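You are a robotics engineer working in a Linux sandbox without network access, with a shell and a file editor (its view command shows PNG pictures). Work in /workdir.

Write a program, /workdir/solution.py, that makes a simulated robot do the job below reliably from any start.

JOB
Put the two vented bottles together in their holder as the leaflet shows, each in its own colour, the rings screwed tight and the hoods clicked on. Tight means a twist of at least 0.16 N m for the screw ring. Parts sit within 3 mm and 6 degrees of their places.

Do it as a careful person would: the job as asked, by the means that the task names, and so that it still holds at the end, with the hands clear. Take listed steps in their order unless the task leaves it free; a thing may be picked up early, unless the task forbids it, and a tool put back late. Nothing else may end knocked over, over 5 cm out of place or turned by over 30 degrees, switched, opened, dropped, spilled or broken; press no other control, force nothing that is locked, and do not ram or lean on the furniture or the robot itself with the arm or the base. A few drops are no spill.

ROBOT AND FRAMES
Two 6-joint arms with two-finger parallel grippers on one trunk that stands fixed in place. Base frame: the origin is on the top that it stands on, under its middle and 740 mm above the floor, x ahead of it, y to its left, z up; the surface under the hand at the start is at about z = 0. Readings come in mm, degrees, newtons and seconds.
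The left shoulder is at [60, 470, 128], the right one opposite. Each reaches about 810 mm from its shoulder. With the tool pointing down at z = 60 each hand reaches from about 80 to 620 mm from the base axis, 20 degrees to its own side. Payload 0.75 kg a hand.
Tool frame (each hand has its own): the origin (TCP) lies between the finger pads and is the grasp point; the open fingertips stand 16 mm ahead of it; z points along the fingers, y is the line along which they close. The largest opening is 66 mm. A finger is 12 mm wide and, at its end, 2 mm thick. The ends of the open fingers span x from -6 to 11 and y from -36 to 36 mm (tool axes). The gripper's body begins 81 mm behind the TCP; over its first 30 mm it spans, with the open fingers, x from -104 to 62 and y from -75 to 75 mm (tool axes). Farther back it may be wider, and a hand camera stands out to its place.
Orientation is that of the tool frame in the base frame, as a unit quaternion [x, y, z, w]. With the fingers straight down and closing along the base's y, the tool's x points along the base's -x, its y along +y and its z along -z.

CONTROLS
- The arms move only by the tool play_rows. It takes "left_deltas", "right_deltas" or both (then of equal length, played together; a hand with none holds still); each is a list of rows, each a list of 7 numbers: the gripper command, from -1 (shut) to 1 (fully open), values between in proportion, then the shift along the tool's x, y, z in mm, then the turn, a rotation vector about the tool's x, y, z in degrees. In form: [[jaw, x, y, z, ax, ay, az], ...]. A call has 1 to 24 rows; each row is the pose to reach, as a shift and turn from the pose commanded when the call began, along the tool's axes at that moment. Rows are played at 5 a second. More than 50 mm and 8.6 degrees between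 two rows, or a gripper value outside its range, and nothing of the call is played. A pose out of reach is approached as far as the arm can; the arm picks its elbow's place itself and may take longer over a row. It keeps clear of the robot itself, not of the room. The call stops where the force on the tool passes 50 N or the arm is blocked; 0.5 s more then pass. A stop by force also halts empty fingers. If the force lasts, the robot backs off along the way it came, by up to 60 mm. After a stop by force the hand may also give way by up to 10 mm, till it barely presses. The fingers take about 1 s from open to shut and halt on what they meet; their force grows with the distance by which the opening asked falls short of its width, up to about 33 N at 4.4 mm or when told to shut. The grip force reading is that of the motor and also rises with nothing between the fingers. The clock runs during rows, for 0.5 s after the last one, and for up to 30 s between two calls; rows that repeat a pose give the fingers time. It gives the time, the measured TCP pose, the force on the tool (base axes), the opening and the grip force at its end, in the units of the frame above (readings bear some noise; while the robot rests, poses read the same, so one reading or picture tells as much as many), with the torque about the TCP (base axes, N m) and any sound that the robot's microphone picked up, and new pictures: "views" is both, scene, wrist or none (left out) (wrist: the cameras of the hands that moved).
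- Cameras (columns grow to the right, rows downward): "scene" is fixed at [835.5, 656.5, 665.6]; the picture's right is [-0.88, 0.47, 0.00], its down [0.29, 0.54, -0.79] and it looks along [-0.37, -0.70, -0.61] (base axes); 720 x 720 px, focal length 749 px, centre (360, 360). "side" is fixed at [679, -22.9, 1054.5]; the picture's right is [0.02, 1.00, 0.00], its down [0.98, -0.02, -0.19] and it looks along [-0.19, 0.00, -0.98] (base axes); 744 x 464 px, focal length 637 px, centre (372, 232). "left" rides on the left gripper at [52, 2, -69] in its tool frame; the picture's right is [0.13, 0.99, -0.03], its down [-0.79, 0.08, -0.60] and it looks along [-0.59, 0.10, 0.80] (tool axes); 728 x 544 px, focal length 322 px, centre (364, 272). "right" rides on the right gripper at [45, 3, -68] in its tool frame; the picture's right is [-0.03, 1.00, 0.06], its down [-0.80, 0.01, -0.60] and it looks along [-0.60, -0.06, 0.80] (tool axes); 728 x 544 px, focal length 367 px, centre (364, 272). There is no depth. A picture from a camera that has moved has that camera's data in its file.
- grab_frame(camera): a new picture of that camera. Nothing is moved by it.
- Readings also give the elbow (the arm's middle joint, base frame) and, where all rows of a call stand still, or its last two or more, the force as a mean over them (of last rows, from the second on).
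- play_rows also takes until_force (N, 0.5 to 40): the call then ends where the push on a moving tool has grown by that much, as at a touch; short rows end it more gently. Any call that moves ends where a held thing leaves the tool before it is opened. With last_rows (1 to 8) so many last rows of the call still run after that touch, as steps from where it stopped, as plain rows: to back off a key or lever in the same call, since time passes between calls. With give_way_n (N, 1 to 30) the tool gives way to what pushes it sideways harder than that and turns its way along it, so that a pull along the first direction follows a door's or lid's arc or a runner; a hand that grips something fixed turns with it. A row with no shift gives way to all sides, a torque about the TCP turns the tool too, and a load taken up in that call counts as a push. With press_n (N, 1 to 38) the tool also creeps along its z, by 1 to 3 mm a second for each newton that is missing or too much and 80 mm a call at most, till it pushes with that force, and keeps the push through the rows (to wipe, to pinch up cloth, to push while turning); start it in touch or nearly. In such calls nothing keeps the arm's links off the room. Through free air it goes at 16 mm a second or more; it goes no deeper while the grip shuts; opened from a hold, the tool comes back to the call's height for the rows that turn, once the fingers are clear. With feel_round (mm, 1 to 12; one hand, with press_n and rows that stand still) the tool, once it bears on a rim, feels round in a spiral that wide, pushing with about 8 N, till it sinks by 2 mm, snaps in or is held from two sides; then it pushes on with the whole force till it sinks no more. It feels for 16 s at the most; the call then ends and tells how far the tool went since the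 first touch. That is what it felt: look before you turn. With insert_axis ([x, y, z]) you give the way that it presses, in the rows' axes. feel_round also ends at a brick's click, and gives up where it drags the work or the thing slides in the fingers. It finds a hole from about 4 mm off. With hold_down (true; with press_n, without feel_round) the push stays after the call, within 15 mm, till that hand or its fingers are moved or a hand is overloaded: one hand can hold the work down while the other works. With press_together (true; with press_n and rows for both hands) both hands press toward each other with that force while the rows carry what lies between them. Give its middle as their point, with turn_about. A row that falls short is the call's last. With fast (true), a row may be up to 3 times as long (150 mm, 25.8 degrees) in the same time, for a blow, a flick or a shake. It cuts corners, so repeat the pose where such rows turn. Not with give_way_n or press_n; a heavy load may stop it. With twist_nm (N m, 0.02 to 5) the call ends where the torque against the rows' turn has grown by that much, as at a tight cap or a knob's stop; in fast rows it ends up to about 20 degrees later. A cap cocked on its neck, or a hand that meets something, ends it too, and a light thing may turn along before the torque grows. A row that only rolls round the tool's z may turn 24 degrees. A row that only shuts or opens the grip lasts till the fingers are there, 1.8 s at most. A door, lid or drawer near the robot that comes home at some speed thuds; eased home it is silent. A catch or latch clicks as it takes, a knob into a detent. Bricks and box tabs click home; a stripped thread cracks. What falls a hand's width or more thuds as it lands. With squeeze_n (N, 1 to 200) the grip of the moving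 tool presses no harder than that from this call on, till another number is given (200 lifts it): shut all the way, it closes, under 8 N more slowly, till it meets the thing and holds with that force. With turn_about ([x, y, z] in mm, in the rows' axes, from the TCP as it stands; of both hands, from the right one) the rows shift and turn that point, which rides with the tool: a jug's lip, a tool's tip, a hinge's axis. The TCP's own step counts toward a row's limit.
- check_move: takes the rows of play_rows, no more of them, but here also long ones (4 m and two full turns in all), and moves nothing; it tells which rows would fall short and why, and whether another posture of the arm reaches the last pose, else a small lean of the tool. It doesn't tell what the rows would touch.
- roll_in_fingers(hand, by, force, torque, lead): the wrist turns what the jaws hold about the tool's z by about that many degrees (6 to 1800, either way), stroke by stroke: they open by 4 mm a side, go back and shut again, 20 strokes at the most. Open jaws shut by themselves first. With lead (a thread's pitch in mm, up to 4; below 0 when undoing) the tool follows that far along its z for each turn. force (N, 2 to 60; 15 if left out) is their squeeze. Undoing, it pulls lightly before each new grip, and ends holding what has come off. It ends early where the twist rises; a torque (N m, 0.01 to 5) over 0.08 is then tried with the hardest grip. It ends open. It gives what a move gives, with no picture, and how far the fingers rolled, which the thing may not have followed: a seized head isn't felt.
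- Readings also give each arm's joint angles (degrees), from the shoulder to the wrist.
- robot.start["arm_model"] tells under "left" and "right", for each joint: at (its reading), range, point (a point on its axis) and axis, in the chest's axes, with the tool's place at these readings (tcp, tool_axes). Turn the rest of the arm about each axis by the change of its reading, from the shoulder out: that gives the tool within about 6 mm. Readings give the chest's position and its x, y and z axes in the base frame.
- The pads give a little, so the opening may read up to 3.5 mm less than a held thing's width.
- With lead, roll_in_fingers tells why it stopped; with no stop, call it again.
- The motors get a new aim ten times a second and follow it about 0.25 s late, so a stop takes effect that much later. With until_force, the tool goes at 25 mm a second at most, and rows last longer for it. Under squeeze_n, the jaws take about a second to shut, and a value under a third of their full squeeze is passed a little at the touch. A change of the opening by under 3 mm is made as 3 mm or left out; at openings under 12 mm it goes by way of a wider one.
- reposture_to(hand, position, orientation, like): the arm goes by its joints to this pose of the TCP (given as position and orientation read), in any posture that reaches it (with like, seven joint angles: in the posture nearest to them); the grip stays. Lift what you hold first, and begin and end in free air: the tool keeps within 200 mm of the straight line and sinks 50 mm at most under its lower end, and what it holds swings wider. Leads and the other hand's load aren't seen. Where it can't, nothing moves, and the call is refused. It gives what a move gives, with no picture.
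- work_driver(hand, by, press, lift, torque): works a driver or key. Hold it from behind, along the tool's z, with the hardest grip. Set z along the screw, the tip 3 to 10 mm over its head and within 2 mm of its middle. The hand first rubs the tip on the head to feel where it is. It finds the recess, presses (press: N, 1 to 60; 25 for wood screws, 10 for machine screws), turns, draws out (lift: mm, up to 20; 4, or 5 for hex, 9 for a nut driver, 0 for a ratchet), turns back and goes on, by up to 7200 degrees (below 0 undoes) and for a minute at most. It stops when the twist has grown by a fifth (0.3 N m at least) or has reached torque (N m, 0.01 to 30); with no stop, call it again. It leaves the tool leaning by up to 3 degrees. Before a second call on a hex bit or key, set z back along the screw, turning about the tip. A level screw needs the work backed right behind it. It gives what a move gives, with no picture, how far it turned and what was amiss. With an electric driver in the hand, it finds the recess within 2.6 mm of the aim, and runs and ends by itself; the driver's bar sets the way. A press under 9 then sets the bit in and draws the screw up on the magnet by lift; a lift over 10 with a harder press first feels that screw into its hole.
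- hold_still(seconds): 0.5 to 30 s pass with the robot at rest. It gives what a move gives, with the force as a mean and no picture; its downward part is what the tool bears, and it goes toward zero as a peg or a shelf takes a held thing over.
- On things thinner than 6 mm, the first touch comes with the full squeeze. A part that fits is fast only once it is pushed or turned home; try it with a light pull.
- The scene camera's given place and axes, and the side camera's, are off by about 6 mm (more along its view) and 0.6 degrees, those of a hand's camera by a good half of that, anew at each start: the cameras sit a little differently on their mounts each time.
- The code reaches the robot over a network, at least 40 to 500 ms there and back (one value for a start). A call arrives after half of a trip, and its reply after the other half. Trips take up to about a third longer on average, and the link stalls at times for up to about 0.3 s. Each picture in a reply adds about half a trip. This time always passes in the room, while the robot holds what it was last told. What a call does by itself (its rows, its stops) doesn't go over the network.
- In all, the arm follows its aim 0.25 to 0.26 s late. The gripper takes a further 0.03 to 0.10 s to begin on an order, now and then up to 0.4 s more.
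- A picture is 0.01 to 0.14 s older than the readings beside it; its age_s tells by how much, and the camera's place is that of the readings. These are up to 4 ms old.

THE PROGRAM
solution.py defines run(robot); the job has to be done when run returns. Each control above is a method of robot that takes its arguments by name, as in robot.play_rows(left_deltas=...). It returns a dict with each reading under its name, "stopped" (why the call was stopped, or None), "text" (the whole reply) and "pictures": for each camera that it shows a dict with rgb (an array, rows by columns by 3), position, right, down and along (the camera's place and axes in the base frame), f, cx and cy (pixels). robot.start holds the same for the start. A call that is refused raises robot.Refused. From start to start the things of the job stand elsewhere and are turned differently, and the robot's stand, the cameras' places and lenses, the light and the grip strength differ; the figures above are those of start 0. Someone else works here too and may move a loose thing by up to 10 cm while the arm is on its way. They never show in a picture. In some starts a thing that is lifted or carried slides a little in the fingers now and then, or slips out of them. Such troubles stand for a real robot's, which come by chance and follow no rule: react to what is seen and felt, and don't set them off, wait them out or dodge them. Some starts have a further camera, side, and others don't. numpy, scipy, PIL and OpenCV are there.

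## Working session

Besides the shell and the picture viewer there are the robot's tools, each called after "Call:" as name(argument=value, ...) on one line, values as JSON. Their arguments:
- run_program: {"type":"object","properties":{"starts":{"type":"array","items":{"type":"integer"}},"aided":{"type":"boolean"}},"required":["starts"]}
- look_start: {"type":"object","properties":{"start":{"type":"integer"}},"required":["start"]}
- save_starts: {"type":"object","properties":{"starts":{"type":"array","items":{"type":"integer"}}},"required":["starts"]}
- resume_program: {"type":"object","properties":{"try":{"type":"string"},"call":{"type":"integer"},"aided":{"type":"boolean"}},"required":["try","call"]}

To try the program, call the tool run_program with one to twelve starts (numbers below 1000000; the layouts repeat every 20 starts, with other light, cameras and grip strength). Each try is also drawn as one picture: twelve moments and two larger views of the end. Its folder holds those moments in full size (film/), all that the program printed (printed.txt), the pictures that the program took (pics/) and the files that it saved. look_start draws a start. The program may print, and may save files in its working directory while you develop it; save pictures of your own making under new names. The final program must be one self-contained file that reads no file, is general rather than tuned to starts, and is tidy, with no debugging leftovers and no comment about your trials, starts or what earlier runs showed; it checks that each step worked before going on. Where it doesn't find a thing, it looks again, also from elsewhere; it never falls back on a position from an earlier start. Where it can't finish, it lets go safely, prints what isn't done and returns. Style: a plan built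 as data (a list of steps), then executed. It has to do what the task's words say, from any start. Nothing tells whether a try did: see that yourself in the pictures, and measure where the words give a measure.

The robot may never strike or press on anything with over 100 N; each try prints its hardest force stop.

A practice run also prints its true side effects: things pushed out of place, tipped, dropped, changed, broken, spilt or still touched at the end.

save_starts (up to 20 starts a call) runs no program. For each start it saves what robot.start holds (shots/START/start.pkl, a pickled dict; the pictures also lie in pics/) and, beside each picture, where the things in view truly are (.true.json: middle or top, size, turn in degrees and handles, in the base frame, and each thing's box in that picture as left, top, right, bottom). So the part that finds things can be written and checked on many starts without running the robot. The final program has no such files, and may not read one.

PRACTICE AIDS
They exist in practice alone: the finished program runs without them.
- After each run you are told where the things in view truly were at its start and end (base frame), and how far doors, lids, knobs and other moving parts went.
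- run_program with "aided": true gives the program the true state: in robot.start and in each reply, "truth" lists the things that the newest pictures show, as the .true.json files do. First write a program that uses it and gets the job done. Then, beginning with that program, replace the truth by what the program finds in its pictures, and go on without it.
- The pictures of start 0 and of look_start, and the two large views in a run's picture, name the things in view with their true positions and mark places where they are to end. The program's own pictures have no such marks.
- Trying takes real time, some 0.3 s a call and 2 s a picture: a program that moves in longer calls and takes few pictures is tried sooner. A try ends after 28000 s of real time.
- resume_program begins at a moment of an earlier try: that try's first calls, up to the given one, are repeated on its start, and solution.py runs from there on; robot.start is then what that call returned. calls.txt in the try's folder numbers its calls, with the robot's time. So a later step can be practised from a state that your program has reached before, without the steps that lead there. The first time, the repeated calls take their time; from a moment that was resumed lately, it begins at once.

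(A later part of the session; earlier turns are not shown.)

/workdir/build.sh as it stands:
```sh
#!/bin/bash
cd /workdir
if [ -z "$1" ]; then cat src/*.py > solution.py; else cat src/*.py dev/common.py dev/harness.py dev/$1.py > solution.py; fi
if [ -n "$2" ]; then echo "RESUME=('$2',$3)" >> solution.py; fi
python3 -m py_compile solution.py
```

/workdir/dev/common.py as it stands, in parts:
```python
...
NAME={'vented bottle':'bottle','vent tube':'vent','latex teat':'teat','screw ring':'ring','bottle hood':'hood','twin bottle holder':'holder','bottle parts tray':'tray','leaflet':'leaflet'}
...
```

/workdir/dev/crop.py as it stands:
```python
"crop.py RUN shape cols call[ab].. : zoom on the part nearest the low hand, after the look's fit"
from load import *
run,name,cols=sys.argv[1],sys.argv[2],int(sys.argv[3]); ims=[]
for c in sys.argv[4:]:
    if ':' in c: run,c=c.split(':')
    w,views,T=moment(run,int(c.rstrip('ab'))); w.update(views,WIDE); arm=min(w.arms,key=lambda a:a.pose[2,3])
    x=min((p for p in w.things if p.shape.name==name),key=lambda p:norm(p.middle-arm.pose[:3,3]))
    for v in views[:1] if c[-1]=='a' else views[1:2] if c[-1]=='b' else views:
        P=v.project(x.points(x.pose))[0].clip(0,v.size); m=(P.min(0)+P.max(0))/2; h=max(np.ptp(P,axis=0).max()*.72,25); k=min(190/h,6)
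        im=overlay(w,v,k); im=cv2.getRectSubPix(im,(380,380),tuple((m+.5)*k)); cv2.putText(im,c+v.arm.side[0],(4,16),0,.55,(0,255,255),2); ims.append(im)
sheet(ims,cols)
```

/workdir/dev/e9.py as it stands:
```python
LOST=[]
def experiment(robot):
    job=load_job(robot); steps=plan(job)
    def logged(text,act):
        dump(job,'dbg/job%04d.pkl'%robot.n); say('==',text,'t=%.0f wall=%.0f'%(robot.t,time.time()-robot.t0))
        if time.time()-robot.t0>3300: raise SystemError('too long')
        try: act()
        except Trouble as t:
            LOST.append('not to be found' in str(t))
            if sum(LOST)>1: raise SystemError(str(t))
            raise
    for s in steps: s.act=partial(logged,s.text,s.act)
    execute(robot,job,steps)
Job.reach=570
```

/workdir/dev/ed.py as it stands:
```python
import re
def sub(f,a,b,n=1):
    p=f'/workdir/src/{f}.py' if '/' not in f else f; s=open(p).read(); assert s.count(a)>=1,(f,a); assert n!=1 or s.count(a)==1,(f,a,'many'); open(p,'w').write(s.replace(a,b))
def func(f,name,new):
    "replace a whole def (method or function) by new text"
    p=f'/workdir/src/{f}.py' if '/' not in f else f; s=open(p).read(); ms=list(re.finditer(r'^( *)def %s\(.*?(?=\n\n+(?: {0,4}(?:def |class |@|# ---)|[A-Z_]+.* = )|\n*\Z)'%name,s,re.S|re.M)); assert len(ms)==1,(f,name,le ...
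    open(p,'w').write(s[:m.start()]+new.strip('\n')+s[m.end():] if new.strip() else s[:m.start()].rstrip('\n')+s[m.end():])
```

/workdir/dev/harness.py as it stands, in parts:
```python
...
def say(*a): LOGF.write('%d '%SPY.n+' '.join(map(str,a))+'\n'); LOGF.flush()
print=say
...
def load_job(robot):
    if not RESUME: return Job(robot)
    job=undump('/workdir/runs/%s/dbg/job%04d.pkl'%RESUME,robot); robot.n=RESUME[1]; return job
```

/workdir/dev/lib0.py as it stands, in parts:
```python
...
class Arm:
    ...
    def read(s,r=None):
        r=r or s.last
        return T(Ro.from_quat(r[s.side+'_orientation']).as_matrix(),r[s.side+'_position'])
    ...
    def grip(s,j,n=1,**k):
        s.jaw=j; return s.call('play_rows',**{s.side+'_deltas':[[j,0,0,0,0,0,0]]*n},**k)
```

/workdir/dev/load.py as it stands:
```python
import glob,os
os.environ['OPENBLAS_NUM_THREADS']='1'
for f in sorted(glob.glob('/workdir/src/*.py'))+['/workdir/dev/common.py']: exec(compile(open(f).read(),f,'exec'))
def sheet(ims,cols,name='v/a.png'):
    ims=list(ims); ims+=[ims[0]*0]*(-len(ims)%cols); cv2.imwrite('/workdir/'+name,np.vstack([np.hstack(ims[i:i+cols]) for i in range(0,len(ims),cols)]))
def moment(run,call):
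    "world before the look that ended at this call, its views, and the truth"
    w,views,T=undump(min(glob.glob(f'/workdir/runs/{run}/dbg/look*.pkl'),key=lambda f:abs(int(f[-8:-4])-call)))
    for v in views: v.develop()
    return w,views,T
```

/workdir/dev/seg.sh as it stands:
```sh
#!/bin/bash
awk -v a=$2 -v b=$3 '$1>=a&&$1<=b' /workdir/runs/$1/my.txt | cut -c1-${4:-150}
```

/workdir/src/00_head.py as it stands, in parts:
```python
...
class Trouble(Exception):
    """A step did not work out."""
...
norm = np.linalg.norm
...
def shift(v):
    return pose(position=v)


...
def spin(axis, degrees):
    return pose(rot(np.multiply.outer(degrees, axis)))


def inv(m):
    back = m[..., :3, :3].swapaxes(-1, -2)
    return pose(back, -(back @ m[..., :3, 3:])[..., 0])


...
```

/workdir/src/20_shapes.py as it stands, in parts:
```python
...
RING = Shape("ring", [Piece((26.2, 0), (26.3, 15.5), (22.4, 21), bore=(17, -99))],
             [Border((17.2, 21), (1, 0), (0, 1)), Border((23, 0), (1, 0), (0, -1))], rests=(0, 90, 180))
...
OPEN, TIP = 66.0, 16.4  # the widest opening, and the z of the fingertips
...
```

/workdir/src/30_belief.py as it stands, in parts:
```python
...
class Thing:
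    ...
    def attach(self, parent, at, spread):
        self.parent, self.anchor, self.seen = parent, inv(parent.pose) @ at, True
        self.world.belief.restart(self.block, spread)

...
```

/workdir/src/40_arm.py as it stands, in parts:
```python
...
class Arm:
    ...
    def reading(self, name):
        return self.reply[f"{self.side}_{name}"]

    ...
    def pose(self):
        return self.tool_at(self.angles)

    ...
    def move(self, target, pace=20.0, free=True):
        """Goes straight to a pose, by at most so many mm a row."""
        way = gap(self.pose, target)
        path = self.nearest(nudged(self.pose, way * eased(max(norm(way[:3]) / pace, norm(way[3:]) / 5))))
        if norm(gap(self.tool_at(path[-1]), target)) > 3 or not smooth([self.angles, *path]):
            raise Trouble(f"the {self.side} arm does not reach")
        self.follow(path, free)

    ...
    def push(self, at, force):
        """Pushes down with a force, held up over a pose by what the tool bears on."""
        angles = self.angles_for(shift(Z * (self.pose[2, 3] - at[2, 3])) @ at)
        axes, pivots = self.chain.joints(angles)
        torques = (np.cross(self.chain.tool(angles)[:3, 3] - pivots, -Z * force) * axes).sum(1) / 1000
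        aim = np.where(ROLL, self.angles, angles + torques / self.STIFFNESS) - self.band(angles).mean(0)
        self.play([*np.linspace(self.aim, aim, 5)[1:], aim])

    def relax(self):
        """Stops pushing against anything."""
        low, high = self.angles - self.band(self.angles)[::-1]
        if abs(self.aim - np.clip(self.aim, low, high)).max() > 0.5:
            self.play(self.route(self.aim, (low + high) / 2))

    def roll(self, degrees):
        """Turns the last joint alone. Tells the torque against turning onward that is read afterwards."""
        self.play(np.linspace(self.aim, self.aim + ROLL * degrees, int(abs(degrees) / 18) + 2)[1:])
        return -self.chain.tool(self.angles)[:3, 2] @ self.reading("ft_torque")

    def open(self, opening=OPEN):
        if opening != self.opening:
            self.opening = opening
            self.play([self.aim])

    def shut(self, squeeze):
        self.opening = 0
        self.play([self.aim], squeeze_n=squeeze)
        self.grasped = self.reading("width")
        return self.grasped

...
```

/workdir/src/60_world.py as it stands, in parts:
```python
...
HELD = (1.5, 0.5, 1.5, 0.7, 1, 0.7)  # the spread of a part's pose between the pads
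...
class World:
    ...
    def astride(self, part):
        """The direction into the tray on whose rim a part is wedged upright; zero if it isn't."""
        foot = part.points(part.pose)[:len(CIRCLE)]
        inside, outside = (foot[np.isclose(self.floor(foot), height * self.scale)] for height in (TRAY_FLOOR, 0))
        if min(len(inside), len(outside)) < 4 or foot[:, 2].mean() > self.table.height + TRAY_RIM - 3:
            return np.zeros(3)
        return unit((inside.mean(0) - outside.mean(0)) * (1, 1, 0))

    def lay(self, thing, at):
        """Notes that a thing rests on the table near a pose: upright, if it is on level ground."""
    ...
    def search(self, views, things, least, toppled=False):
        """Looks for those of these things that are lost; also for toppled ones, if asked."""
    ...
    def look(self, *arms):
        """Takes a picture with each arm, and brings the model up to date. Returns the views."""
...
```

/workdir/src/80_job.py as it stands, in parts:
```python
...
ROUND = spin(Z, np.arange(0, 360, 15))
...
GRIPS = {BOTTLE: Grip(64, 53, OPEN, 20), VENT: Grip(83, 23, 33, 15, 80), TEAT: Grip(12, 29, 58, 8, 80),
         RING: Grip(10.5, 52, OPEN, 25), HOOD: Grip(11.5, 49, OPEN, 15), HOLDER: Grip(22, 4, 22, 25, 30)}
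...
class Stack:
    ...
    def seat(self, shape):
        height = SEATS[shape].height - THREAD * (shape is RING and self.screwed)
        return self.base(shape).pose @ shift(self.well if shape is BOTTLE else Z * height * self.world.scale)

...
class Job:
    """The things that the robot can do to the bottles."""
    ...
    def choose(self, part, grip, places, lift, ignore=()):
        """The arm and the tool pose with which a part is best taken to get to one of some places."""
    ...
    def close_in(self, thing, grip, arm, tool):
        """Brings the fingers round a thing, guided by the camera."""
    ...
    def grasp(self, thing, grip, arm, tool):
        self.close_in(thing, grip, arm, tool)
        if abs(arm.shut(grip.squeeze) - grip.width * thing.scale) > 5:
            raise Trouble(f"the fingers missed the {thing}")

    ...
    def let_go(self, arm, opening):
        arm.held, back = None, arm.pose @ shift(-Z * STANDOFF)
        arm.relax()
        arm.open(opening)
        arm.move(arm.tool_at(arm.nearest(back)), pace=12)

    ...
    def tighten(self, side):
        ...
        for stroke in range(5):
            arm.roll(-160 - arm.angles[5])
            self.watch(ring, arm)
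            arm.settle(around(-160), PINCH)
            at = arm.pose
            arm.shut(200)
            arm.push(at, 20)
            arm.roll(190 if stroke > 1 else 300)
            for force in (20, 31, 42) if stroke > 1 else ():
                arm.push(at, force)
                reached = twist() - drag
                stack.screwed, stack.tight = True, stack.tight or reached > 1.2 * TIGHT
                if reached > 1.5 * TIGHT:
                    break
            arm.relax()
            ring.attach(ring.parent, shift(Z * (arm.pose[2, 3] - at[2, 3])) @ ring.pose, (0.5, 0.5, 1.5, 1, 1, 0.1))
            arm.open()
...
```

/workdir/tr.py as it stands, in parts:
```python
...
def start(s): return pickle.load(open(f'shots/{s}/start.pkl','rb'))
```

```bash
cd /workdir && cat > dev/e12.py <<'E'
Job.reach=570
def experiment(robot):
    job=load_job(robot); w=job.world; st=job.stacks['left']; part=st.parts[RING]; grip=GRIPS[RING]
    arm,tool=job.choose(part,grip,st.seat(RING)@ROUND,57,st.seated)
    def show(tag):
        r=min((t for t in robot.last if NAME.get(t['name'])=='ring'),key=lambda t:norm(t['centre']-arm.pose[:3,3])); t=max((t for t in robot.last if NAME.get(t['name'])=='tray'),key=lambda t:t['centre'][1])
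        say(tag,'ring',r['centre'],r['yaw'],r['tilt'],'tray',t['centre'],t['yaw'],t['tilt'],'F',arm.reading('wrist_force'),'T',arm.reading('ft_torque'),'w',arm.reading('width'),'z %.1f roll %.0f'%(arm.pose[2,3],arm.angles[5]))
    job.close_in(part,grip,arm,tool); at=arm.pose; arm.shut(200); show('shut')
    arm.push(at,15); show('push')
    for d in (5,5,5,5,10,10,20,20):
        arm.roll(d); show('roll')
    arm.relax(); show('relax')
    arm.move(shift(Z*15)@arm.pose,pace=5,free=False); show('lift'); w.look(arm)
E
./build.sh e12 020_start31 355
```

```text
(no output)
```

Call:
resume_program(try="020_start31", call=355, aided=true)

```text
start 31: the program ran to its end; ended at 597 s after 25 calls; force stops 0; side effects: vb hood orange on the floor; vb ring orange is still touched; vb tray orange was pushed out of place; picture: runs/022_start31/film.png
truly, at the start (base frame, mm): twin bottle holder middle [411.0, 8.0, 15.0], turned 91.0 degrees; vented bottle middle [424.0, -376.0, 51.0], turned -77.0 degrees; vent tube middle [402.0, -308.0, 44.0], turned -35.0 degrees; latex teat middle [429.0, -238.0, 22.0], turned -125.0 degrees; vented bottle middle [401.0, 363.0, 51.0], turned -20.0 degrees; vent tube middle [462.0, 291.0, 16.0], turned -74.0 degrees; latex teat middle [385.0, 211.0, 22.0], turned 91.0 degrees; screw ring middle [504.0, -248.0, 13.0], turned -25.0 degrees; bottle hood middle [516.0, -328.0, 22.0], turned 111.0 degrees; screw ring middle [521.0, 276.0, 14.0], turned 1.0 degrees; bottle hood middle [564.0, 379.0, 19.0], turned -91.0 degrees; leaflet middle [189.0, -50.0, 132.0], turned 89.0 degrees; bottle parts tray middle [427.0, 293.0, 23.0], turned 91.0 degrees; bottle parts tray middle [465.0, -300.0, 23.0], turned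 85.0 degrees
truly, at the end (base frame, mm): twin bottle holder middle [398.0, 5.0, 15.0], turned 90.0 degrees; vented bottle middle [397.0, -51.0, 56.0], turned 145.0 degrees; vent tube middle [397.0, -51.0, 75.0], turned -127.0 degrees; latex teat middle [398.0, -51.0, 125.0], turned 141.0 degrees; vented bottle middle [398.0, 60.0, 56.0], turned -50.0 degrees; vent tube middle [397.0, 60.0, 75.0], turned 23.0 degrees; latex teat middle [396.0, 60.0, 125.0], turned 96.0 degrees; screw ring middle [397.0, -51.0, 105.0], turned -98.0 degrees; bottle hood middle [515.0, -329.0, 22.0], turned 111.0 degrees; screw ring middle [519.0, 274.0, 25.0], turned -78.0 degrees; bottle hood middle [503.0, 303.0, -719.0], turned 148.0 degrees; bottle parts tray middle [518.0, 370.0, 33.0], turned 12.0 degrees; bottle parts tray middle [464.0, -300.0, 23.0], turned 85.0 degrees; leaflet middle [189.0, -50.0, 132.0], turned 89.0 degrees
```

```bash
cd /workdir && cut -c1-200 runs/022_start31/my.txt
```

```text
360   look l rin 1.0/0.89 [0.5,2.8,1.6 t1/0] tra 0.2/0.83 [0.9,3.9,2.7 t0/0] hol 0.5/0.99 [0.9,0.4,3.0 t0/0]
362   look l rin 1.0/0.87 [0.5,2.9,1.6 t1/0] tra 0.2/0.83 [0.9,3.9,2.7 t0/0] hol 0.3/0.98 [0.9,0.4,3.0 t0/0]
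367   settle 4 -0.9,0.6,-0.8 -> -1.1,0.1,-0.8,-0.0,0.1
368   shut l 49.6 lean 1 [-23 -44  67   0  66  71]
368 shut ring [520.0, 276.0, 14.0] 1.0 0 tray [425.0, 294.0, 23.0] 91.0 0 F [2.3, -0.8, 0.5] T [-0.04, 0.09, -0.01] w 49.6 z 24.9 roll 71
369 push ring [520.0, 276.0, 14.0] 1.0 1 tray [425.0, 294.0, 23.0] 91.0 0 F [3.3, 0.2, 11.7] T [-0.03, 0.03, -0.02] w 49.6 z 24.7 roll 71
370 roll ring [519.0, 276.0, 14.0] -3.0 0 tray [426.0, 300.0, 23.0] 87.0 0 F [2.2, -0.7, 11.8] T [0.04, 0.02, 0.44] w 49.6 z 24.7 roll 75
371 roll ring [519.0, 276.0, 14.0] -8.0 0 tray [428.0, 308.0, 23.0] 82.0 0 F [0.8, -0.7, 10.3] T [-0.02, -0.07, 0.4] w 49.6 z 24.5 roll 80
372 roll ring [520.0, 275.0, 14.0] -13.0 0 tray [432.0, 315.0, 23.0] 77.0 0 F [2.9, -1.0, 13.0] T [0.18, 0.13, 0.39] w 49.6 z 24.4 roll 85
373 roll ring [520.0, 276.0, 14.0] -18.0 1 tray [436.0, 322.0, 23.0] 72.0 0 F [4.3, -2.1, 13.2] T [-0.02, 0.2, 0.52] w 49.6 z 24.3 roll 90
374 roll ring [521.0, 276.0, 14.0] -28.0 1 tray [446.0, 337.0, 23.0] 62.0 0 F [3.6, -1.7, 11.6] T [0.02, 0.25, 0.49] w 49.6 z 24.3 roll 100
375 roll ring [521.0, 276.0, 14.0] -38.0 1 tray [458.0, 348.0, 23.0] 52.0 0 F [5.3, -2.9, 14.0] T [0.18, 0.29, 0.51] w 49.6 z 24.2 roll 110
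376 roll ring [521.0, 275.0, 14.0] -58.0 1 tray [487.0, 365.0, 23.0] 32.0 0 F [4.5, -3.5, 13.5] T [0.23, 0.25, 0.51] w 49.6 z 24.1 roll 130
377    # play_rows ['heard: thud'] None
377 roll ring [521.0, 274.0, 14.0] -78.0 1 tray [520.0, 370.0, 23.0] 12.0 0 F [0.8, -0.5, 11.3] T [0.08, -0.11, 0.35] w 49.6 z 24.3 roll 150
378 relax ring [521.0, 274.0, 14.0] -78.0 0 tray [520.0, 371.0, 23.0] 12.0 0 F [-2.6, 1.2, 0.9] T [0.04, -0.11, -0.11] w 49.6 z 24.3 roll 151
379 lift ring [519.0, 274.0, 25.0] -78.0 1 tray [518.0, 370.0, 33.0] 12.0 1 F [0.0, 0.4, -7.0] T [-0.2, -0.04, 0.03] w 49.6 z 35.3 roll 151
380   look l rin 0.9/0.31 [2.5,4.8,-9.4 t1/1] tra 0.3/0.02 [-91.1,-73.1,-7.3 t0/1]
380 END t=597 wall=46 cpu=2 mem=138
```

```bash
cd /workdir && python3 - <<'E'
s=open('dev/e12.py').read(); s=s[:s.index("    arm.push(at,15)")]+'''    arm.push(at,44); show('push')
    for d in (5,5,5,-10,-10,-10,10,10,-5):
        arm.roll(d); show('roll')
    arm.relax(); show('relax')
    inward=w.astride(part); at=arm.pose
    for way in (inward,):
        edge = shift(part.pose[:3, 3] + way * part.shape.radius * part.scale)
        for a in (4,8,12,16,20,0):
            arm.move(edge @ spin(np.cross(Z, way), a) @ inv(edge) @ at, free=False); show('pry %d'%a)
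    w.look(arm)
'''
open('dev/e12.py','w').write(s)
E
./build.sh e12 020_start31 355
```

```text
(no output)
```

Call:
resume_program(try="020_start31", call=355, aided=true)

```text
start 31: the program ran to its end; ended at 603 s after 29 calls; force stops 0; side effects: vb ring orange is still touched; picture: runs/023_start31/film.png
truly, at the start (base frame, mm): twin bottle holder middle [411.0, 8.0, 15.0], turned 91.0 degrees; vented bottle middle [424.0, -376.0, 51.0], turned -77.0 degrees; vent tube middle [402.0, -308.0, 44.0], turned -35.0 degrees; latex teat middle [429.0, -238.0, 22.0], turned -125.0 degrees; vented bottle middle [401.0, 363.0, 51.0], turned -20.0 degrees; vent tube middle [462.0, 291.0, 16.0], turned -74.0 degrees; latex teat middle [385.0, 211.0, 22.0], turned 91.0 degrees; screw ring middle [504.0, -248.0, 13.0], turned -25.0 degrees; bottle hood middle [516.0, -328.0, 22.0], turned 111.0 degrees; screw ring middle [521.0, 276.0, 14.0], turned 1.0 degrees; bottle hood middle [564.0, 379.0, 19.0], turned -91.0 degrees; leaflet middle [189.0, -50.0, 132.0], turned 89.0 degrees; bottle parts tray middle [427.0, 293.0, 23.0], turned 91.0 degrees; bottle parts tray middle [465.0, -300.0, 23.0], turned 85.0 degrees
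truly, at the end (base frame, mm): twin bottle holder middle [398.0, 5.0, 15.0], turned 90.0 degrees; vented bottle middle [397.0, -51.0, 56.0], turned 145.0 degrees; vent tube middle [397.0, -51.0, 75.0], turned -127.0 degrees; latex teat middle [398.0, -51.0, 125.0], turned 141.0 degrees; vented bottle middle [398.0, 60.0, 56.0], turned -50.0 degrees; vent tube middle [397.0, 60.0, 75.0], turned 23.0 degrees; latex teat middle [396.0, 60.0, 125.0], turned 96.0 degrees; screw ring middle [397.0, -51.0, 105.0], turned -98.0 degrees; bottle hood middle [515.0, -329.0, 22.0], turned 111.0 degrees; screw ring middle [519.0, 279.0, 16.0], turned 8.0 degrees; bottle hood middle [564.0, 379.0, 19.0], turned -91.0 degrees; bottle parts tray middle [430.0, 285.0, 53.0], turned 98.0 degrees; bottle parts tray middle [464.0, -300.0, 23.0], turned 85.0 degrees; leaflet middle [189.0, -50.0, 132.0], turned 89.0 degrees
```

```bash
cd /workdir && cut -c1-200 runs/023_start31/my.txt | sed 's/\.0,/,/g'
```

```text
360   look l rin 1.0/0.89 [0.5,2.6,1.6 t1/0] tra 0.2/0.83 [0.9,3.9,2.7 t0/0] hol 0.5/0.98 [0.9,0.4,3.0 t0/0]
362   look l rin 1.0/0.88 [0.5,2.7,1.6 t1/0] tra 0.2/0.82 [0.9,3.9,2.7 t0/0] hol 0.3/0.97 [0.9,0.4,3.0 t0/0]
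365   settle 2 -0.9,0.9,-0.4 -> 0.2,-0.7,-0.3,-0.3,-0.1
366   shut l 49.6 lean 1 [-23 -44  67   0  66  71]
366 shut ring [521, 276, 14.0] 1.0 0 tray [426, 294, 23.0] 91.0 0 F [1.8, 0, -0.3] T [-0.09, -0.04, -0.01] w 49.6 z 25.2 roll 71
367 push ring [519, 277, 14.0] 1.0 0 tray [424, 295, 23.0] 91.0 0 F [9.3, -3.4, 30.8] T [0.11, 0.06, 0.01] w 49.2 z 21.1 roll 71
368 roll ring [516, 278, 14.0] 0.0 0 tray [421, 297, 23.0] 90.0 0 F [3.4, -3.8, 30.7] T [0.11, 0.01, 0.47] w 49.2 z 19.0 roll 75
369 roll ring [514, 279, 14.0] -3.0 0 tray [421, 303, 23.0] 87.0 0 F [5.3, -3.5, 35.1] T [0.44, 0.78, 0.92] w 49.2 z 18.4 roll 79
370 roll ring [514, 279, 14.0] -7.0 0 tray [423, 310, 23.0] 83.0 0 F [1.6, -2, 33.8] T [0.34, 0.72, 0.95] w 49.2 z 18.4 roll 84
371 roll ring [513, 279, 14.0] -2.0 0 tray [419, 302, 23.0] 88.0 0 F [2.2, -0.1, 35.9] T [0.01, 0.92, -0.98] w 49.2 z 18.3 roll 78
372 roll ring [512, 279, 14.0] 8.0 0 tray [416, 285, 23.0] 98.0 0 F [4.1, -0.6, 35.3] T [0.14, 0.84, -0.99] w 49.2 z 18.3 roll 68
373 roll ring [511, 278, 14.0] 17.0 0 tray [415, 267, 23.0] 107.0 0 F [2.1, 0.1, 34.2] T [0.05, 0.68, -1.03] w 49.2 z 18.4 roll 58
374 roll ring [512, 279, 14.0] 13.0 0 tray [416, 275, 23.0] 103.0 0 F [1.6, -1.9, 32.4] T [0.19, 0.68, 0.86] w 49.2 z 18.5 roll 64
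375 roll ring [513, 280, 14.0] 8.0 0 tray [417, 285, 23.0] 98.0 0 F [3.3, -2.8, 36.0] T [0.34, 0.98, 0.98] w 48.8 z 18.3 roll 73
376 roll ring [513, 280, 14.0] 8.0 0 tray [417, 285, 23.0] 98.0 0 F [3.8, -0.9, 39.2] T [0.09, 1.37, -0.89] w 48.8 z 18.3 roll 73
377 relax ring [513, 280, 14.0] 8.0 0 tray [416, 285, 23.0] 98.0 0 F [1.9, -1.8, 2.6] T [0.13, 0.37, -0.06] w 48.8 z 18.8 roll 73
378 pry 4 ring [512, 281, 19.0] 9.0 2 tray [415, 285, 25.0] 99.0 1 F [8.6, -3.8, 4.1] T [0.12, 1.3, -0.1] w 48.8 z 24.7 roll 71
379 pry 8 ring [511, 281, 19.0] 9.0 3 tray [415, 285, 25.0] 99.0 1 F [7.5, -2.9, 5.5] T [0.08, 1.52, 0.03] w 49.2 z 26.6 roll 70
380 pry 12 ring [510, 281, 27.0] 9.0 6 tray [414, 285, 29.0] 99.0 4 F [4.7, -1.3, 14.7] T [0.32, 3.3, -0.1] w 49.6 z 34.1 roll 67
381 pry 16 ring [511, 280, 24.0] 9.0 5 tray [415, 285, 28.0] 99.0 3 F [2.1, 0.1, 7.0] T [0.02, 1.2, -0.05] w 50.4 z 34.1 roll 64
382 pry 20 ring [514, 279, 15.0] 8.0 1 tray [418, 285, 23.0] 98.0 0 F [5.6, -2.2, 3.1] T [0.04, 0.49, -0.09] w 48.8 z 27.4 roll 59
383 pry 0 ring [519, 279, 16.0] 8.0 18 tray [430, 286, 53.0] 98.0 18 F [-6.2, 3.3, 8.1] T [0.09, -0.48, 0.07] w 48.8 z 30.7 roll 73
384   look l rin 0.9/0.42 [2.5,-0.1,-0.4 t1/18] tra 0.2/0.11 [-3.1,10.9,-27.3 t0/18] hol 0.1/0.22 [0.9,0.5,3.0 t0/0]
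384 END t=603 wall=59 cpu=2 mem=139
```

```bash
cd /workdir
python3 - <<'E'
import sys; sys.path.insert(0,'dev')
from ed import *
func('80_job','pick','''
    def pick(self, part, grip, arm, tool):
        """Takes a part up. The pads centre it and square it up between them."""
        self.grasp(part, grip, arm, tool)
        held, inward = shift(Z * grip.height * part.scale), self.world.astride(part)
        (x, _, z), position = (inv(arm.pose) @ part.pose @ held)[:3, 2:].T
        local = shift(position * (1, 0, 1)) @ spin(Y, np.degrees(np.arctan2(x, z))) @ inv(held)
        part.attach(arm, arm.pose @ local, HELD)
        arm.held = part
        if inward.any():
            self.pry(arm, inward)
        arm.move(shift(Z * 20) @ arm.pose, pace=10)

    def pry(self, arm, inward):
        """Levers the held part off a tray's rim, but leaves it there if it is stuck fast."""
        part, at, axis = arm.held, arm.held.pose, np.cross(Z, inward)
        edge = shift(at[:3, 3] + inward * part.shape.radius * part.scale)
        arm.move(edge @ spin(axis, 10) @ inv(edge) @ arm.pose, free=False)
        if axis @ arm.reading("ft_torque") < -0.5:
            self.world.lay(part, at)
            self.let_go(arm, OPEN)
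            raise Trouble(f"the {part} is stuck fast on the tray's rim")
''')
E
sed -i 's/Job.reach=570//' dev/e9.py
sed -i "s/| twist\\\\|heard: snap'/| twist\\\\|heard: snap\\\\|MISFIT.*[0-9][0-9]\\\\.[0-9][, ].*t'/" dev/brief.sh; cat dev/brief.sh; dev/brief.sh 020 130 | grep -v 'within reach'; grep -h twist runs/020_*/my.txt | cut -c1-230
```

```text
#!/bin/bash
# brief.sh RUN : one line per step that was repeated / trouble
for d in /workdir/runs/$1_start*; do echo "--- $(basename $d)"; grep -v '  look\|trial\|settle\|  shut\|  fits\| twist\|heard: snap\|MISFIT.*[0-9][0-9]\.[0-9][, ].*t' $d/my.txt | cut -c1-${2:-150} | awk '/ == /{k=$0; sub(/^[0-9]+ == /,"",k); sub(/ t=.*/,"",k); if(k==last&&k!~/back/)print; last=k; next}{print}'; done
--- 020_start21
534 Trouble: the orange hood has moved
535 == fit the left hood t=899 wall=1590
589 Both bottles are put together in the holder.
589 END t=961 wall=1720 cpu=135 mem=381
--- 020_start25
173 END t=383 wall=887 cpu=154 mem=386
--- 020_start26
498   MISFIT teal hood -3.4,-0.7,3.1 t3.6 1.1/0.68
508   MISFIT teal hood -3.5,0.0,3.0 t2.1 1.2/0.61
508 Trouble: the teal hood does not sit in its place
508 == fit the right hood t=904 wall=1797
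508   MISFIT teal hood -3.5,0.2,3.1 t1.7 1.2/0.61
626 Both bottles are put together in the holder.
626 END t=1084 wall=2122 cpu=177 mem=387
--- 020_start27
175 == fit the left vent t=365 wall=872
310 == fit the right ring t=595 wall=1180
646 Both bottles are put together in the holder.
646 END t=1091 wall=2074 cpu=180 mem=388
--- 020_start28
169   MISFIT orange bottle -4.9,-0.9,-0.3 t3.6 2.0/0.66
184 Trouble: the teal bottle has moved
185 == fit the left bottle t=629 wall=1214
697 Both bottles are put together in the holder.
697 END t=1653 wall=2880 cpu=341 mem=392
--- 020_start29
643 Both bottles are put together in the holder.
643 END t=958 wall=1803 cpu=138 mem=383
--- 020_start30
100 Trouble: the orange bottle has moved
101 == fit the left bottle t=228 wall=757
497   MISFIT teal hood -8.8,-2.5,0.6 t2.0 1.2/0.69
506   MISFIT teal hood -6.8,-2.2,4.1 t14.9 1.5/0.81
506 Trouble: the teal hood does not sit in its place
506 == fit the right hood t=769 wall=1688
506   MISFIT teal hood -4.4,2.3,5.3 t28.4 1.5/0.81
628 Both bottles are put together in the holder.
628 END t=938 wall=2011 cpu=190 mem=387
--- 020_start31
380 Trouble: the holder has moved
392 Trouble: the fingers missed the holder
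405 Trouble: the fingers missed the holder
421 Traceback (most recent call last):
  File "solution.py", line 1956, in run
    try: experiment(SPY)
         ~~~~~~~~~~^^^^^
  File "solution.py", line 1975, in experiment
    execute(robot,job,steps)
    ~~~~~~~^^^^^^^^^^^^^^^^^
  File "solution.py", line 1850, in execute
    if not attempt(robot, step.act):
           ~~~~~~~^^^^^^^^^^^^^^^^^
  File "solution.py", line 1839, in attempt
    act()
    ~~~^^
  File "solution.py", line 1969, in logged
    try: act()
         ~~~^^
  File "solution.py", line 1769, in slide
    self.withdraw()
    ~~~~~~~~~~~~~^^
  File "solution.py", line 1795, in withdraw
    self.set_down(arm, GRIPS[arm.held.shape], (0, 35, 76, 90))
    ~~~~~~~~~~~~~^^^^^^^^^^^^^^^^^^^^^^^^^^^^^^^^^^^^^^^^^^^^^
TypeError: Job.set_down() takes 3 positional arguments but 4 were given

421 END t=676 wall=1522 cpu=168 mem=388
--- 020_start32
51 Trouble: the holder has moved
55 Trouble: the holder has moved
649 Both bottles are put together in the holder.
649 END t=994 wall=2037 cpu=186 mem=384
--- 020_start33
673 Both bottles are put together in the holder.
673 END t=1032 wall=2161 cpu=182 mem=382
390   twist 6 10 7 5 9 4 [20:17] [20:19] [20:16] [20:19] 19 24 27 [31:26] 32 36 34
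482   twist 8 5 7 8 4 4 [20:16] [20:16] [20:19] [20:18] 18 30 27 [31:29] 31 28 34
576   twist [10:9] [18:16]
354   twist 6 7 7 9 9 11 [20:15] [20:16] [20:16] [20:19] 21 29 27 [31:25] 29 27 30 [42:32] 38 34 30
459   twist 11 7 7 9 8 9 [20:18] [20:15] [20:15] [20:17] 15 22 30 [31:26] 35 30 23 [42:34] 32 34 32
551   twist [10:10]
597   twist [10:10] [18:17]
415   twist 5 6 6 8 9 6 [20:15] [20:16] [20:15] [20:16] 16 21 23 [31:28] 29 21 11 [42:40] 36 38 30
519   twist 7 4 6 8 9 6 [20:15] [20:16] [20:16] [20:19] 23 17 29 [31:27] 30 34 22 [42:36] 49 35 43
619   twist [10:10]
472   twist 4 4 4 7 4 6 [20:16] [20:16] [20:18] [20:19] 6 8 18 [31:26] 22 31 33
569   twist 5 8 4 9 8 3 [20:19] [20:16] [20:16] [20:16] 14 15 14 [31:24] 22 29 27 [42:37] 37 24 29
618   twist [10:9]
388   twist 7 7 6 5 5 12 [20:19] [20:18] [20:15] [20:17] 22 18 18 [31:18] 21 23 22 [42:33] 27 30 24
503   twist 5 8 10 9 5 6 [20:18] [20:19] [20:18] [20:19] 20 23 15 [31:25] 13 26 17 [42:43] 35 36 36
555   twist [10:11] [18:17]
603   twist [10:9]
354   twist 8 10 5 14 9 3 [20:17] [20:13] [20:18] [20:17] 35 43 33
454   twist 4 11 5 9 6 9 [20:14] [20:17] [20:15] [20:17] 24 28 36 [31:27] 36 40 31
545   twist [10:10] [18:17] [26:25]
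602   twist [10:8] [18:15] [26:23]
350   twist 8 6 5 4 4 8 [20:15] [20:17] [20:15] [20:20] 35 31 28
398   twist 7 6 9 8 5 3 [20:19] [20:15] [20:15] [20:16] 15 18 16 [31:22] 24 19 22 [42:35] 28 31 24
507   twist 9 8 9 6 5 4 [20:16] [20:14] [20:17] [20:16] 21 21 22 [31:24] 34 26 23 [42:36] 34 29 34
555   twist [10:10] [18:18] [26:28]
606   twist [10:9] [18:16] [26:25] [34:33]
418   twist 4 7 7 3 6 4 [20:12] [20:17] [20:17] [20:18] 20 14 16 [31:28] 21 23 16 [42:29] 25 22 21 [20:16] [20:19] 14 14 20 [31:26] 20 21 21 [42:32] 21 27 23 [20:18] [20:15] 12 18 14 [31:27] 25 23 21 [42:40] 29 28 25
538   twist 3 7 6 5 7 5 [20:18] [20:18] [20:15] [20:20] 15 19 17 [31:25] 22 20 21 [42:33] 22 26 24 [20:17] [20:19] 17 16 14 [31:25] 21 20 20 [42:31] 24 26 26
584   twist [10:9] [18:16] [26:24]
632   twist [10:10] [18:17] [26:25]
```

```bash
cd /workdir && python3 - <<'E'
import sys; sys.path.insert(0,'dev')
from ed import *
sub('80_job',"for force in (20, 31, 42) if","for force in (20, 31, 41, 44) if")
E
cat dev/rel.py; dev/seg.sh 020_start26 474 498 150 | grep -v trial; python3 dev/rel.py 020_start26 482 498 hood; dev/seg.sh 020_start30 474 497 150 | grep -v trial;  python3 dev/rel.py 020_start30 482 497 hood
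```

```text
"rel.py RUN a b shape: per look, believed (before look) and true pose of a part relative to its bottle"
from load import *
run,a,b,name=sys.argv[1],int(sys.argv[2]),int(sys.argv[3]),sys.argv[4]
for f in sorted(glob.glob(f'/workdir/runs/{run}/dbg/look*.pkl')):
    n=int(f[-8:-4])
    if not a<=n<=b: continue
    w,views,T=undump(f); B=[t for t in T if NAME.get(t['name'])=='bottle']; P=[t for t in T if NAME.get(t['name'])==name]
    arm=min(w.arms,key=lambda a:a.pose[2,3])
    if not B or not P: continue
    p=min(P,key=lambda t:norm(t['centre']-arm.pose[:3,3])); bt=min(B,key=lambda t:norm(np.subtract(t['centre'],p['centre'])))
    d=np.subtract(p['centre'],bt['centre']); sh=globals()[name.upper()]
    if norm(d[:2])<40: print(n,arm.side[0],'true off',v3(d[:2]),'foot %.1f'%((d[2])/w.scale+49.5-sh.height/2),'tilt',p['tilt'],bt['tilt'],'w',arm.reading('width'),'lean %.0f'%(180-tilt(arm.pose)),'pinch %.1f'%((apply(arm.pose,PINCH)[2]-w.table.height)/w.scale-8),'F',arm.reading('wrist_force'))
474   settle 4 -2.3,0.1,-0.4 -> 0.9,0.9,0.2,0.2,-0.3
475   shut l 46.8 lean 29 [-14 -58  99 -35  36  75]
477   look l hoo 0.8/0.59 [3.3,-9.2,1.4 t2/0] tra 0.2/0.75 [1.4,-7.2,3.8 t0/0]
482   look l hoo 1.3/0.57 [-3.5,-6.2,1.9 t1/1] rin 1.8/0.75 [-2.8,-7.2,2.0 t1/0] bot 1.0/0.90 [-2.7,-5.9,1.8 t1/0]
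483   settle 1 -1.2,-0.7,0.0 -> 0.1,0.1,-0.2,0.1,-0.2
486   look l hoo 0.8/0.41 [-3.3,-6.4,1.7 t1/1] rin 0.8/0.96 [-2.7,-7.0,1.8 t1/0] bot 1.8/0.91 [-2.5,-6.4,1.9 t1/0]
486   settle 0 -0.6,0.6,1.3 -> -0.6,0.6,1.3,0.2,0.0
491   look l hoo 0.8/0.46 [-2.7,-5.5,1.0 t1/0] rin 0.6/0.95 [-2.9,-7.3,1.7 t1/0] bot 2.0/0.93 [-2.9,-6.6,1.9 t1/0]
491   fits teal hood -1.4,0.6,4.0 t0.1 0.8/0.46
496   look l hoo 1.1/0.66 [-3.0,-7.2,2.0 t3/5] rin 0.6/0.97 [-2.9,-7.3,1.8 t1/0] rin 0.9/0.59 [-1.9,-7.8,2.7 t2/0]
498   look l hoo 1.1/0.68 [-3.0,-7.3,2.1 t4/5] rin 0.6/0.97 [-2.9,-7.2,1.8 t1/0] rin 0.9/0.59 [-1.9,-7.8,2.6 t2/0]
498   MISFIT teal hood -3.4,-0.7,3.1 t3.6 1.1/0.68
482 l true off -1.0,-3.0 foot 153.9 tilt 1 0 w 46.4 lean 29 pinch 166.9 F [0.1, -1.1, -0.6]
486 l true off 0.0,-1.0 foot 121.5 tilt 1 0 w 48.4 lean 29 pinch 134.1 F [0.3, -1.3, 3.2]
491 l true off -1.0,-4.0 foot 112.1 tilt 0 0 w 48.4 lean 29 pinch 124.4 F [0.0, 0.3, 6.7]
496 l true off -1.0,-4.0 foot 110.0 tilt 5 0 w 66.0 lean 30 pinch 184.6 F [4.7, -9.9, 1.5]
498 l true off -1.0,-4.0 foot 110.0 tilt 5 0 w 66.0 lean 30 pinch 184.6 F [4.7, -9.9, 1.5]
478   look l hoo 1.3/0.54 [-4.2,0.6,0.1 t1/0] rin 1.8/0.81 [-4.3,1.2,-0.1 t1/0] bot 1.5/0.89 [-4.4,1.4,0.3 t1/0]
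478   settle 0 -0.2,0.5,0.9 -> -0.2,0.5,0.9,-0.2,0.5
481   look l hoo 0.8/0.56 [-4.7,2.1,0.3 t1/1] rin 0.8/0.87 [-4.3,1.2,-0.1 t0/0] bot 2.0/0.93 [-4.5,1.5,0.3 t1/0]
485   settle 4 1.6,1.8,0.2 -> -0.3,0.7,3.4,-0.4,-0.1
490   look l hoo 0.7/0.54 [-5.4,2.0,-0.3 t1/1] rin 0.6/0.95 [-4.4,1.1,-0.1 t1/1] bot 2.0/0.93 [-4.8,1.1,0.2 t2/1]
490   fits teal hood -0.3,-0.7,5.3 t0.9 0.7/0.54
495   look l hoo 1.2/0.62 [-6.0,3.2,-0.3 t2/20] rin 0.6/0.96 [-4.5,0.0,-0.1 t1/0] rin 1.0/0.56 [-5.0,1.0,0.9 t1/0]
497   look l hoo 1.2/0.69 [-5.5,2.5,-0.2 t3/20] rin 0.6/0.95 [-4.5,0.2,-0.1 t1/0] rin 1.0/0.56 [-5.0,1.0,0.8 t1/0]
497   MISFIT teal hood -8.8,-2.5,0.6 t2.0 1.2/0.69
490 l true off 2.0,-3.0 foot 113.0 tilt 1 1 w 49.0 lean 29 pinch 123.7 F [-1.1, 2.1, 7.4]
495 l true off 6.0,-12.0 foot 107.8 tilt 20 0 w 66.0 lean 30 pinch 182.4 F [7.1, -10.5, 2.1]
497 l true off 6.0,-12.0 foot 107.8 tilt 20 0 w 66.0 lean 30 pinch 182.6 F [7.1, -10.5, 2.1]
```

```bash
cd /workdir && cat > dev/puts.py <<'E'
"puts.py RUNNO..: believed miss at the end of put and after release, per shape"
import sys,glob,re,collections
D=collections.defaultdict(list)
for r in sys.argv[1:]:
  for f in sorted(glob.glob(f'/workdir/runs/{r}_start*/my.txt')):
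    st=re.search(r'start(\d+)',f).group(1); state=None; step=''
    for l in open(f):
        if ' == ' in l: step=l; state=None
        if ' shut ' in l and 'fit the' in step: state=[]; lean=re.search(r'lean (\d+)',l).group(1); cross=l.split()[2]!=step.split()[4][0]
        m=re.search(r'(fits|MISFIT) \w+ (\w+) (\S+) t(\S+)',l)
        if m and state is not None:
            x,y,z=map(float,m.group(3).split(',')); state.append('%.1f/%.1f'%((x*x+y*y)**.5,z))
            if len(state)==2: D[m.group(2)].append('%s%s:%s>%s'%(st,'x'*cross,*state)); state=None
for k,v in D.items(): print(k,' '.join(v))
E
python3 dev/puts.py 020
```

```text
bottle 21:1.7/-0.3>2.8/-0.2 21:0.5/0.6>3.3/-0.6 26:0.4/0.5>1.6/-0.2 26:0.8/0.1>2.8/-0.6 27:1.6/0.2>2.0/-0.5 27:1.2/-1.1>2.9/-1.0 28:1.7/-0.1>5.0/-0.3 28:1.0/-0.3>3.0/-1.1 29x:2.2/0.6>2.1/-0.3 29x:1.6/0.9>0.8/0.3 30x:2.5/-0.3>0.8/-0.7 30x:0.9/-0.1>1.0/-0.5 31:0.2/0.6>1.2/-0.4 31:0.1/0.9>1.1/-0.8 32:0.9/1.0>1.9/0.3 32:1.0/0.1>1.5/-0.3 33x:1.0/-0.0>0.5/-0.5 33x:0.2/0.0>0.6/-0.0
vent 21:0.7/-0.5>0.9/-0.3 21:0.8/0.6>0.4/0.7 26:1.0/-0.1>0.8/0.2 26:0.4/-0.7>0.6/0.3 27:0.6/-0.9>0.5/-0.1 27:0.4/-0.4>0.7/-0.3 28:1.0/-1.0>0.4/-0.3 28:0.4/-0.8>0.6/-0.5 29:1.1/-0.7>0.7/-0.6 29:1.2/-1.2>0.9/-0.2 30:0.4/-0.9>0.5/-0.0 30:2.6/0.2>0.2/-0.4 31:1.0/0.4>0.6/0.4 31:1.1/0.1>0.8/-0.0 32:0.9/-1.1>0.4/-0.2 32:0.6/-0.7>0.5/-0.6 33:0.3/-0.2>0.5/-0.3 33:2.8/0.4>1.1/-1.9
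teat 21:1.4/0.3>1.7/0.5 21:1.2/-0.1>0.4/0.3 26:1.6/0.1>1.2/0.5 26:1.2/-0.4>0.9/0.5 27:0.8/-0.5>0.6/1.1 27:0.5/0.0>0.6/0.4 28:1.7/-0.4>1.1/0.4 28:0.4/0.2>0.3/-0.0 29:0.9/0.2>0.8/0.4 29:2.2/0.6>1.4/0.1 30:0.9/-0.4>1.0/0.8 30:0.7/0.6>0.9/0.7 31:0.7/0.1>0.7/0.6 31:0.5/0.0>1.6/0.8 32:1.3/-0.2>1.0/0.5 32:0.4/-0.5>0.6/0.2 33:0.4/-0.7>0.2/0.3 33:1.6/-0.4>1.8/0.1
ring 21x:0.6/0.1>0.3/0.1 21x:0.5/0.3>0.3/0.1 26x:0.5/0.2>0.2/0.2 26x:0.1/0.5>0.3/0.7 27x:0.5/-0.5>0.1/-0.5 27x:0.1/-0.2>0.1/-0.4 28:0.3/1.0>1.3/-0.7 28:0.3/-0.0>0.6/-0.3 29x:0.4/0.3>0.2/0.0 29x:0.7/0.6>0.4/0.2 30:0.9/0.3>0.8/0.4 30:0.9/0.7>0.7/-0.3 31:0.6/0.0>0.1/0.2 32:0.6/0.3>0.3/-0.9 32:1.3/-0.5>0.4/-0.6 33:0.8/-0.4>0.7/-0.5 33:0.4/-0.1>0.2/-0.7
hood 21:0.9/1.2>0.3/-0.1 21:0.3/0.7>1.3/1.0 26x:1.5/4.0>3.5/3.1 26:0.3/0.6>0.5/-0.1 26x:0.9/1.8>0.2/2.1 27x:0.3/5.5>0.6/0.4 27x:0.7/4.3>0.6/1.8 28:1.9/3.0>1.5/1.4 28:0.6/0.5>0.3/0.8 29:0.7/1.1>1.0/-0.7 29:1.1/0.6>1.9/0.1 30x:0.8/5.3>9.1/0.6 30:1.1/1.6>0.5/2.0 30x:0.3/1.4>0.5/2.0 32x:1.3/0.9>0.6/1.6 32x:0.4/4.6>1.4/1.7 33:0.6/0.8>1.0/0.1 33:0.3/1.7>0.7/1.7
```

```bash
cd /workdir && git status 2>/dev/null | head -3; grep -n "41, 44" src/80_job.py; python3 dev/crop.py 020_start26 hood 4 486 491 496 && grep -h "  shut" runs/020_start{21,26,27,28,29,30,32,33}/my.txt | tail -0; for s in 21 26 27 28 29 30 32 33; do echo -n "$s: "; awk '/ == /{h=($0~/fit the .* (hood|ring)/); n=$6} h&&/  shut/{printf "%s %s lean %s | ",n,$4,$6}' runs/020_start$s/my.txt; echo; done
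```

```text
336:            for force in (20, 31, 41, 44) if stroke > 1 else ():
21: ring 47.7 lean 30 | ring 47.7 lean 21 | hood 44.3 lean 1 | hood 44.3 lean 10 | 
26: ring 49.6 lean 30 | ring 49.6 lean 21 | hood 46.8 lean 29 | hood 48.4 lean 1 | hood 46.0 lean 19 | 
27: ring 48.9 lean 1 | ring 48.9 lean 30 | ring 49.0 lean 31 | hood 45.2 lean 30 | hood 45.8 lean 30 | 
28: ring 47.3 lean 1 | ring 47.9 lean 0 | hood 44.2 lean 1 | hood 44.0 lean 10 | 
29: ring 52.1 lean 31 | ring 52.4 lean 31 | hood 47.7 lean 9 | hood 48.6 lean 10 | 
30: ring 50.6 lean 0 | ring 49.9 lean 1 | hood 47.1 lean 29 | hood 49.0 lean 20 | hood 46.5 lean 20 | 
32: ring 49.0 lean 11 | ring 48.6 lean 1 | hood 45.8 lean 29 | hood 45.4 lean 29 | 
33: ring 51.9 lean 1 | ring 52.1 lean 21 | hood 48.5 lean 1 | hood 48.5 lean 10 | 
```

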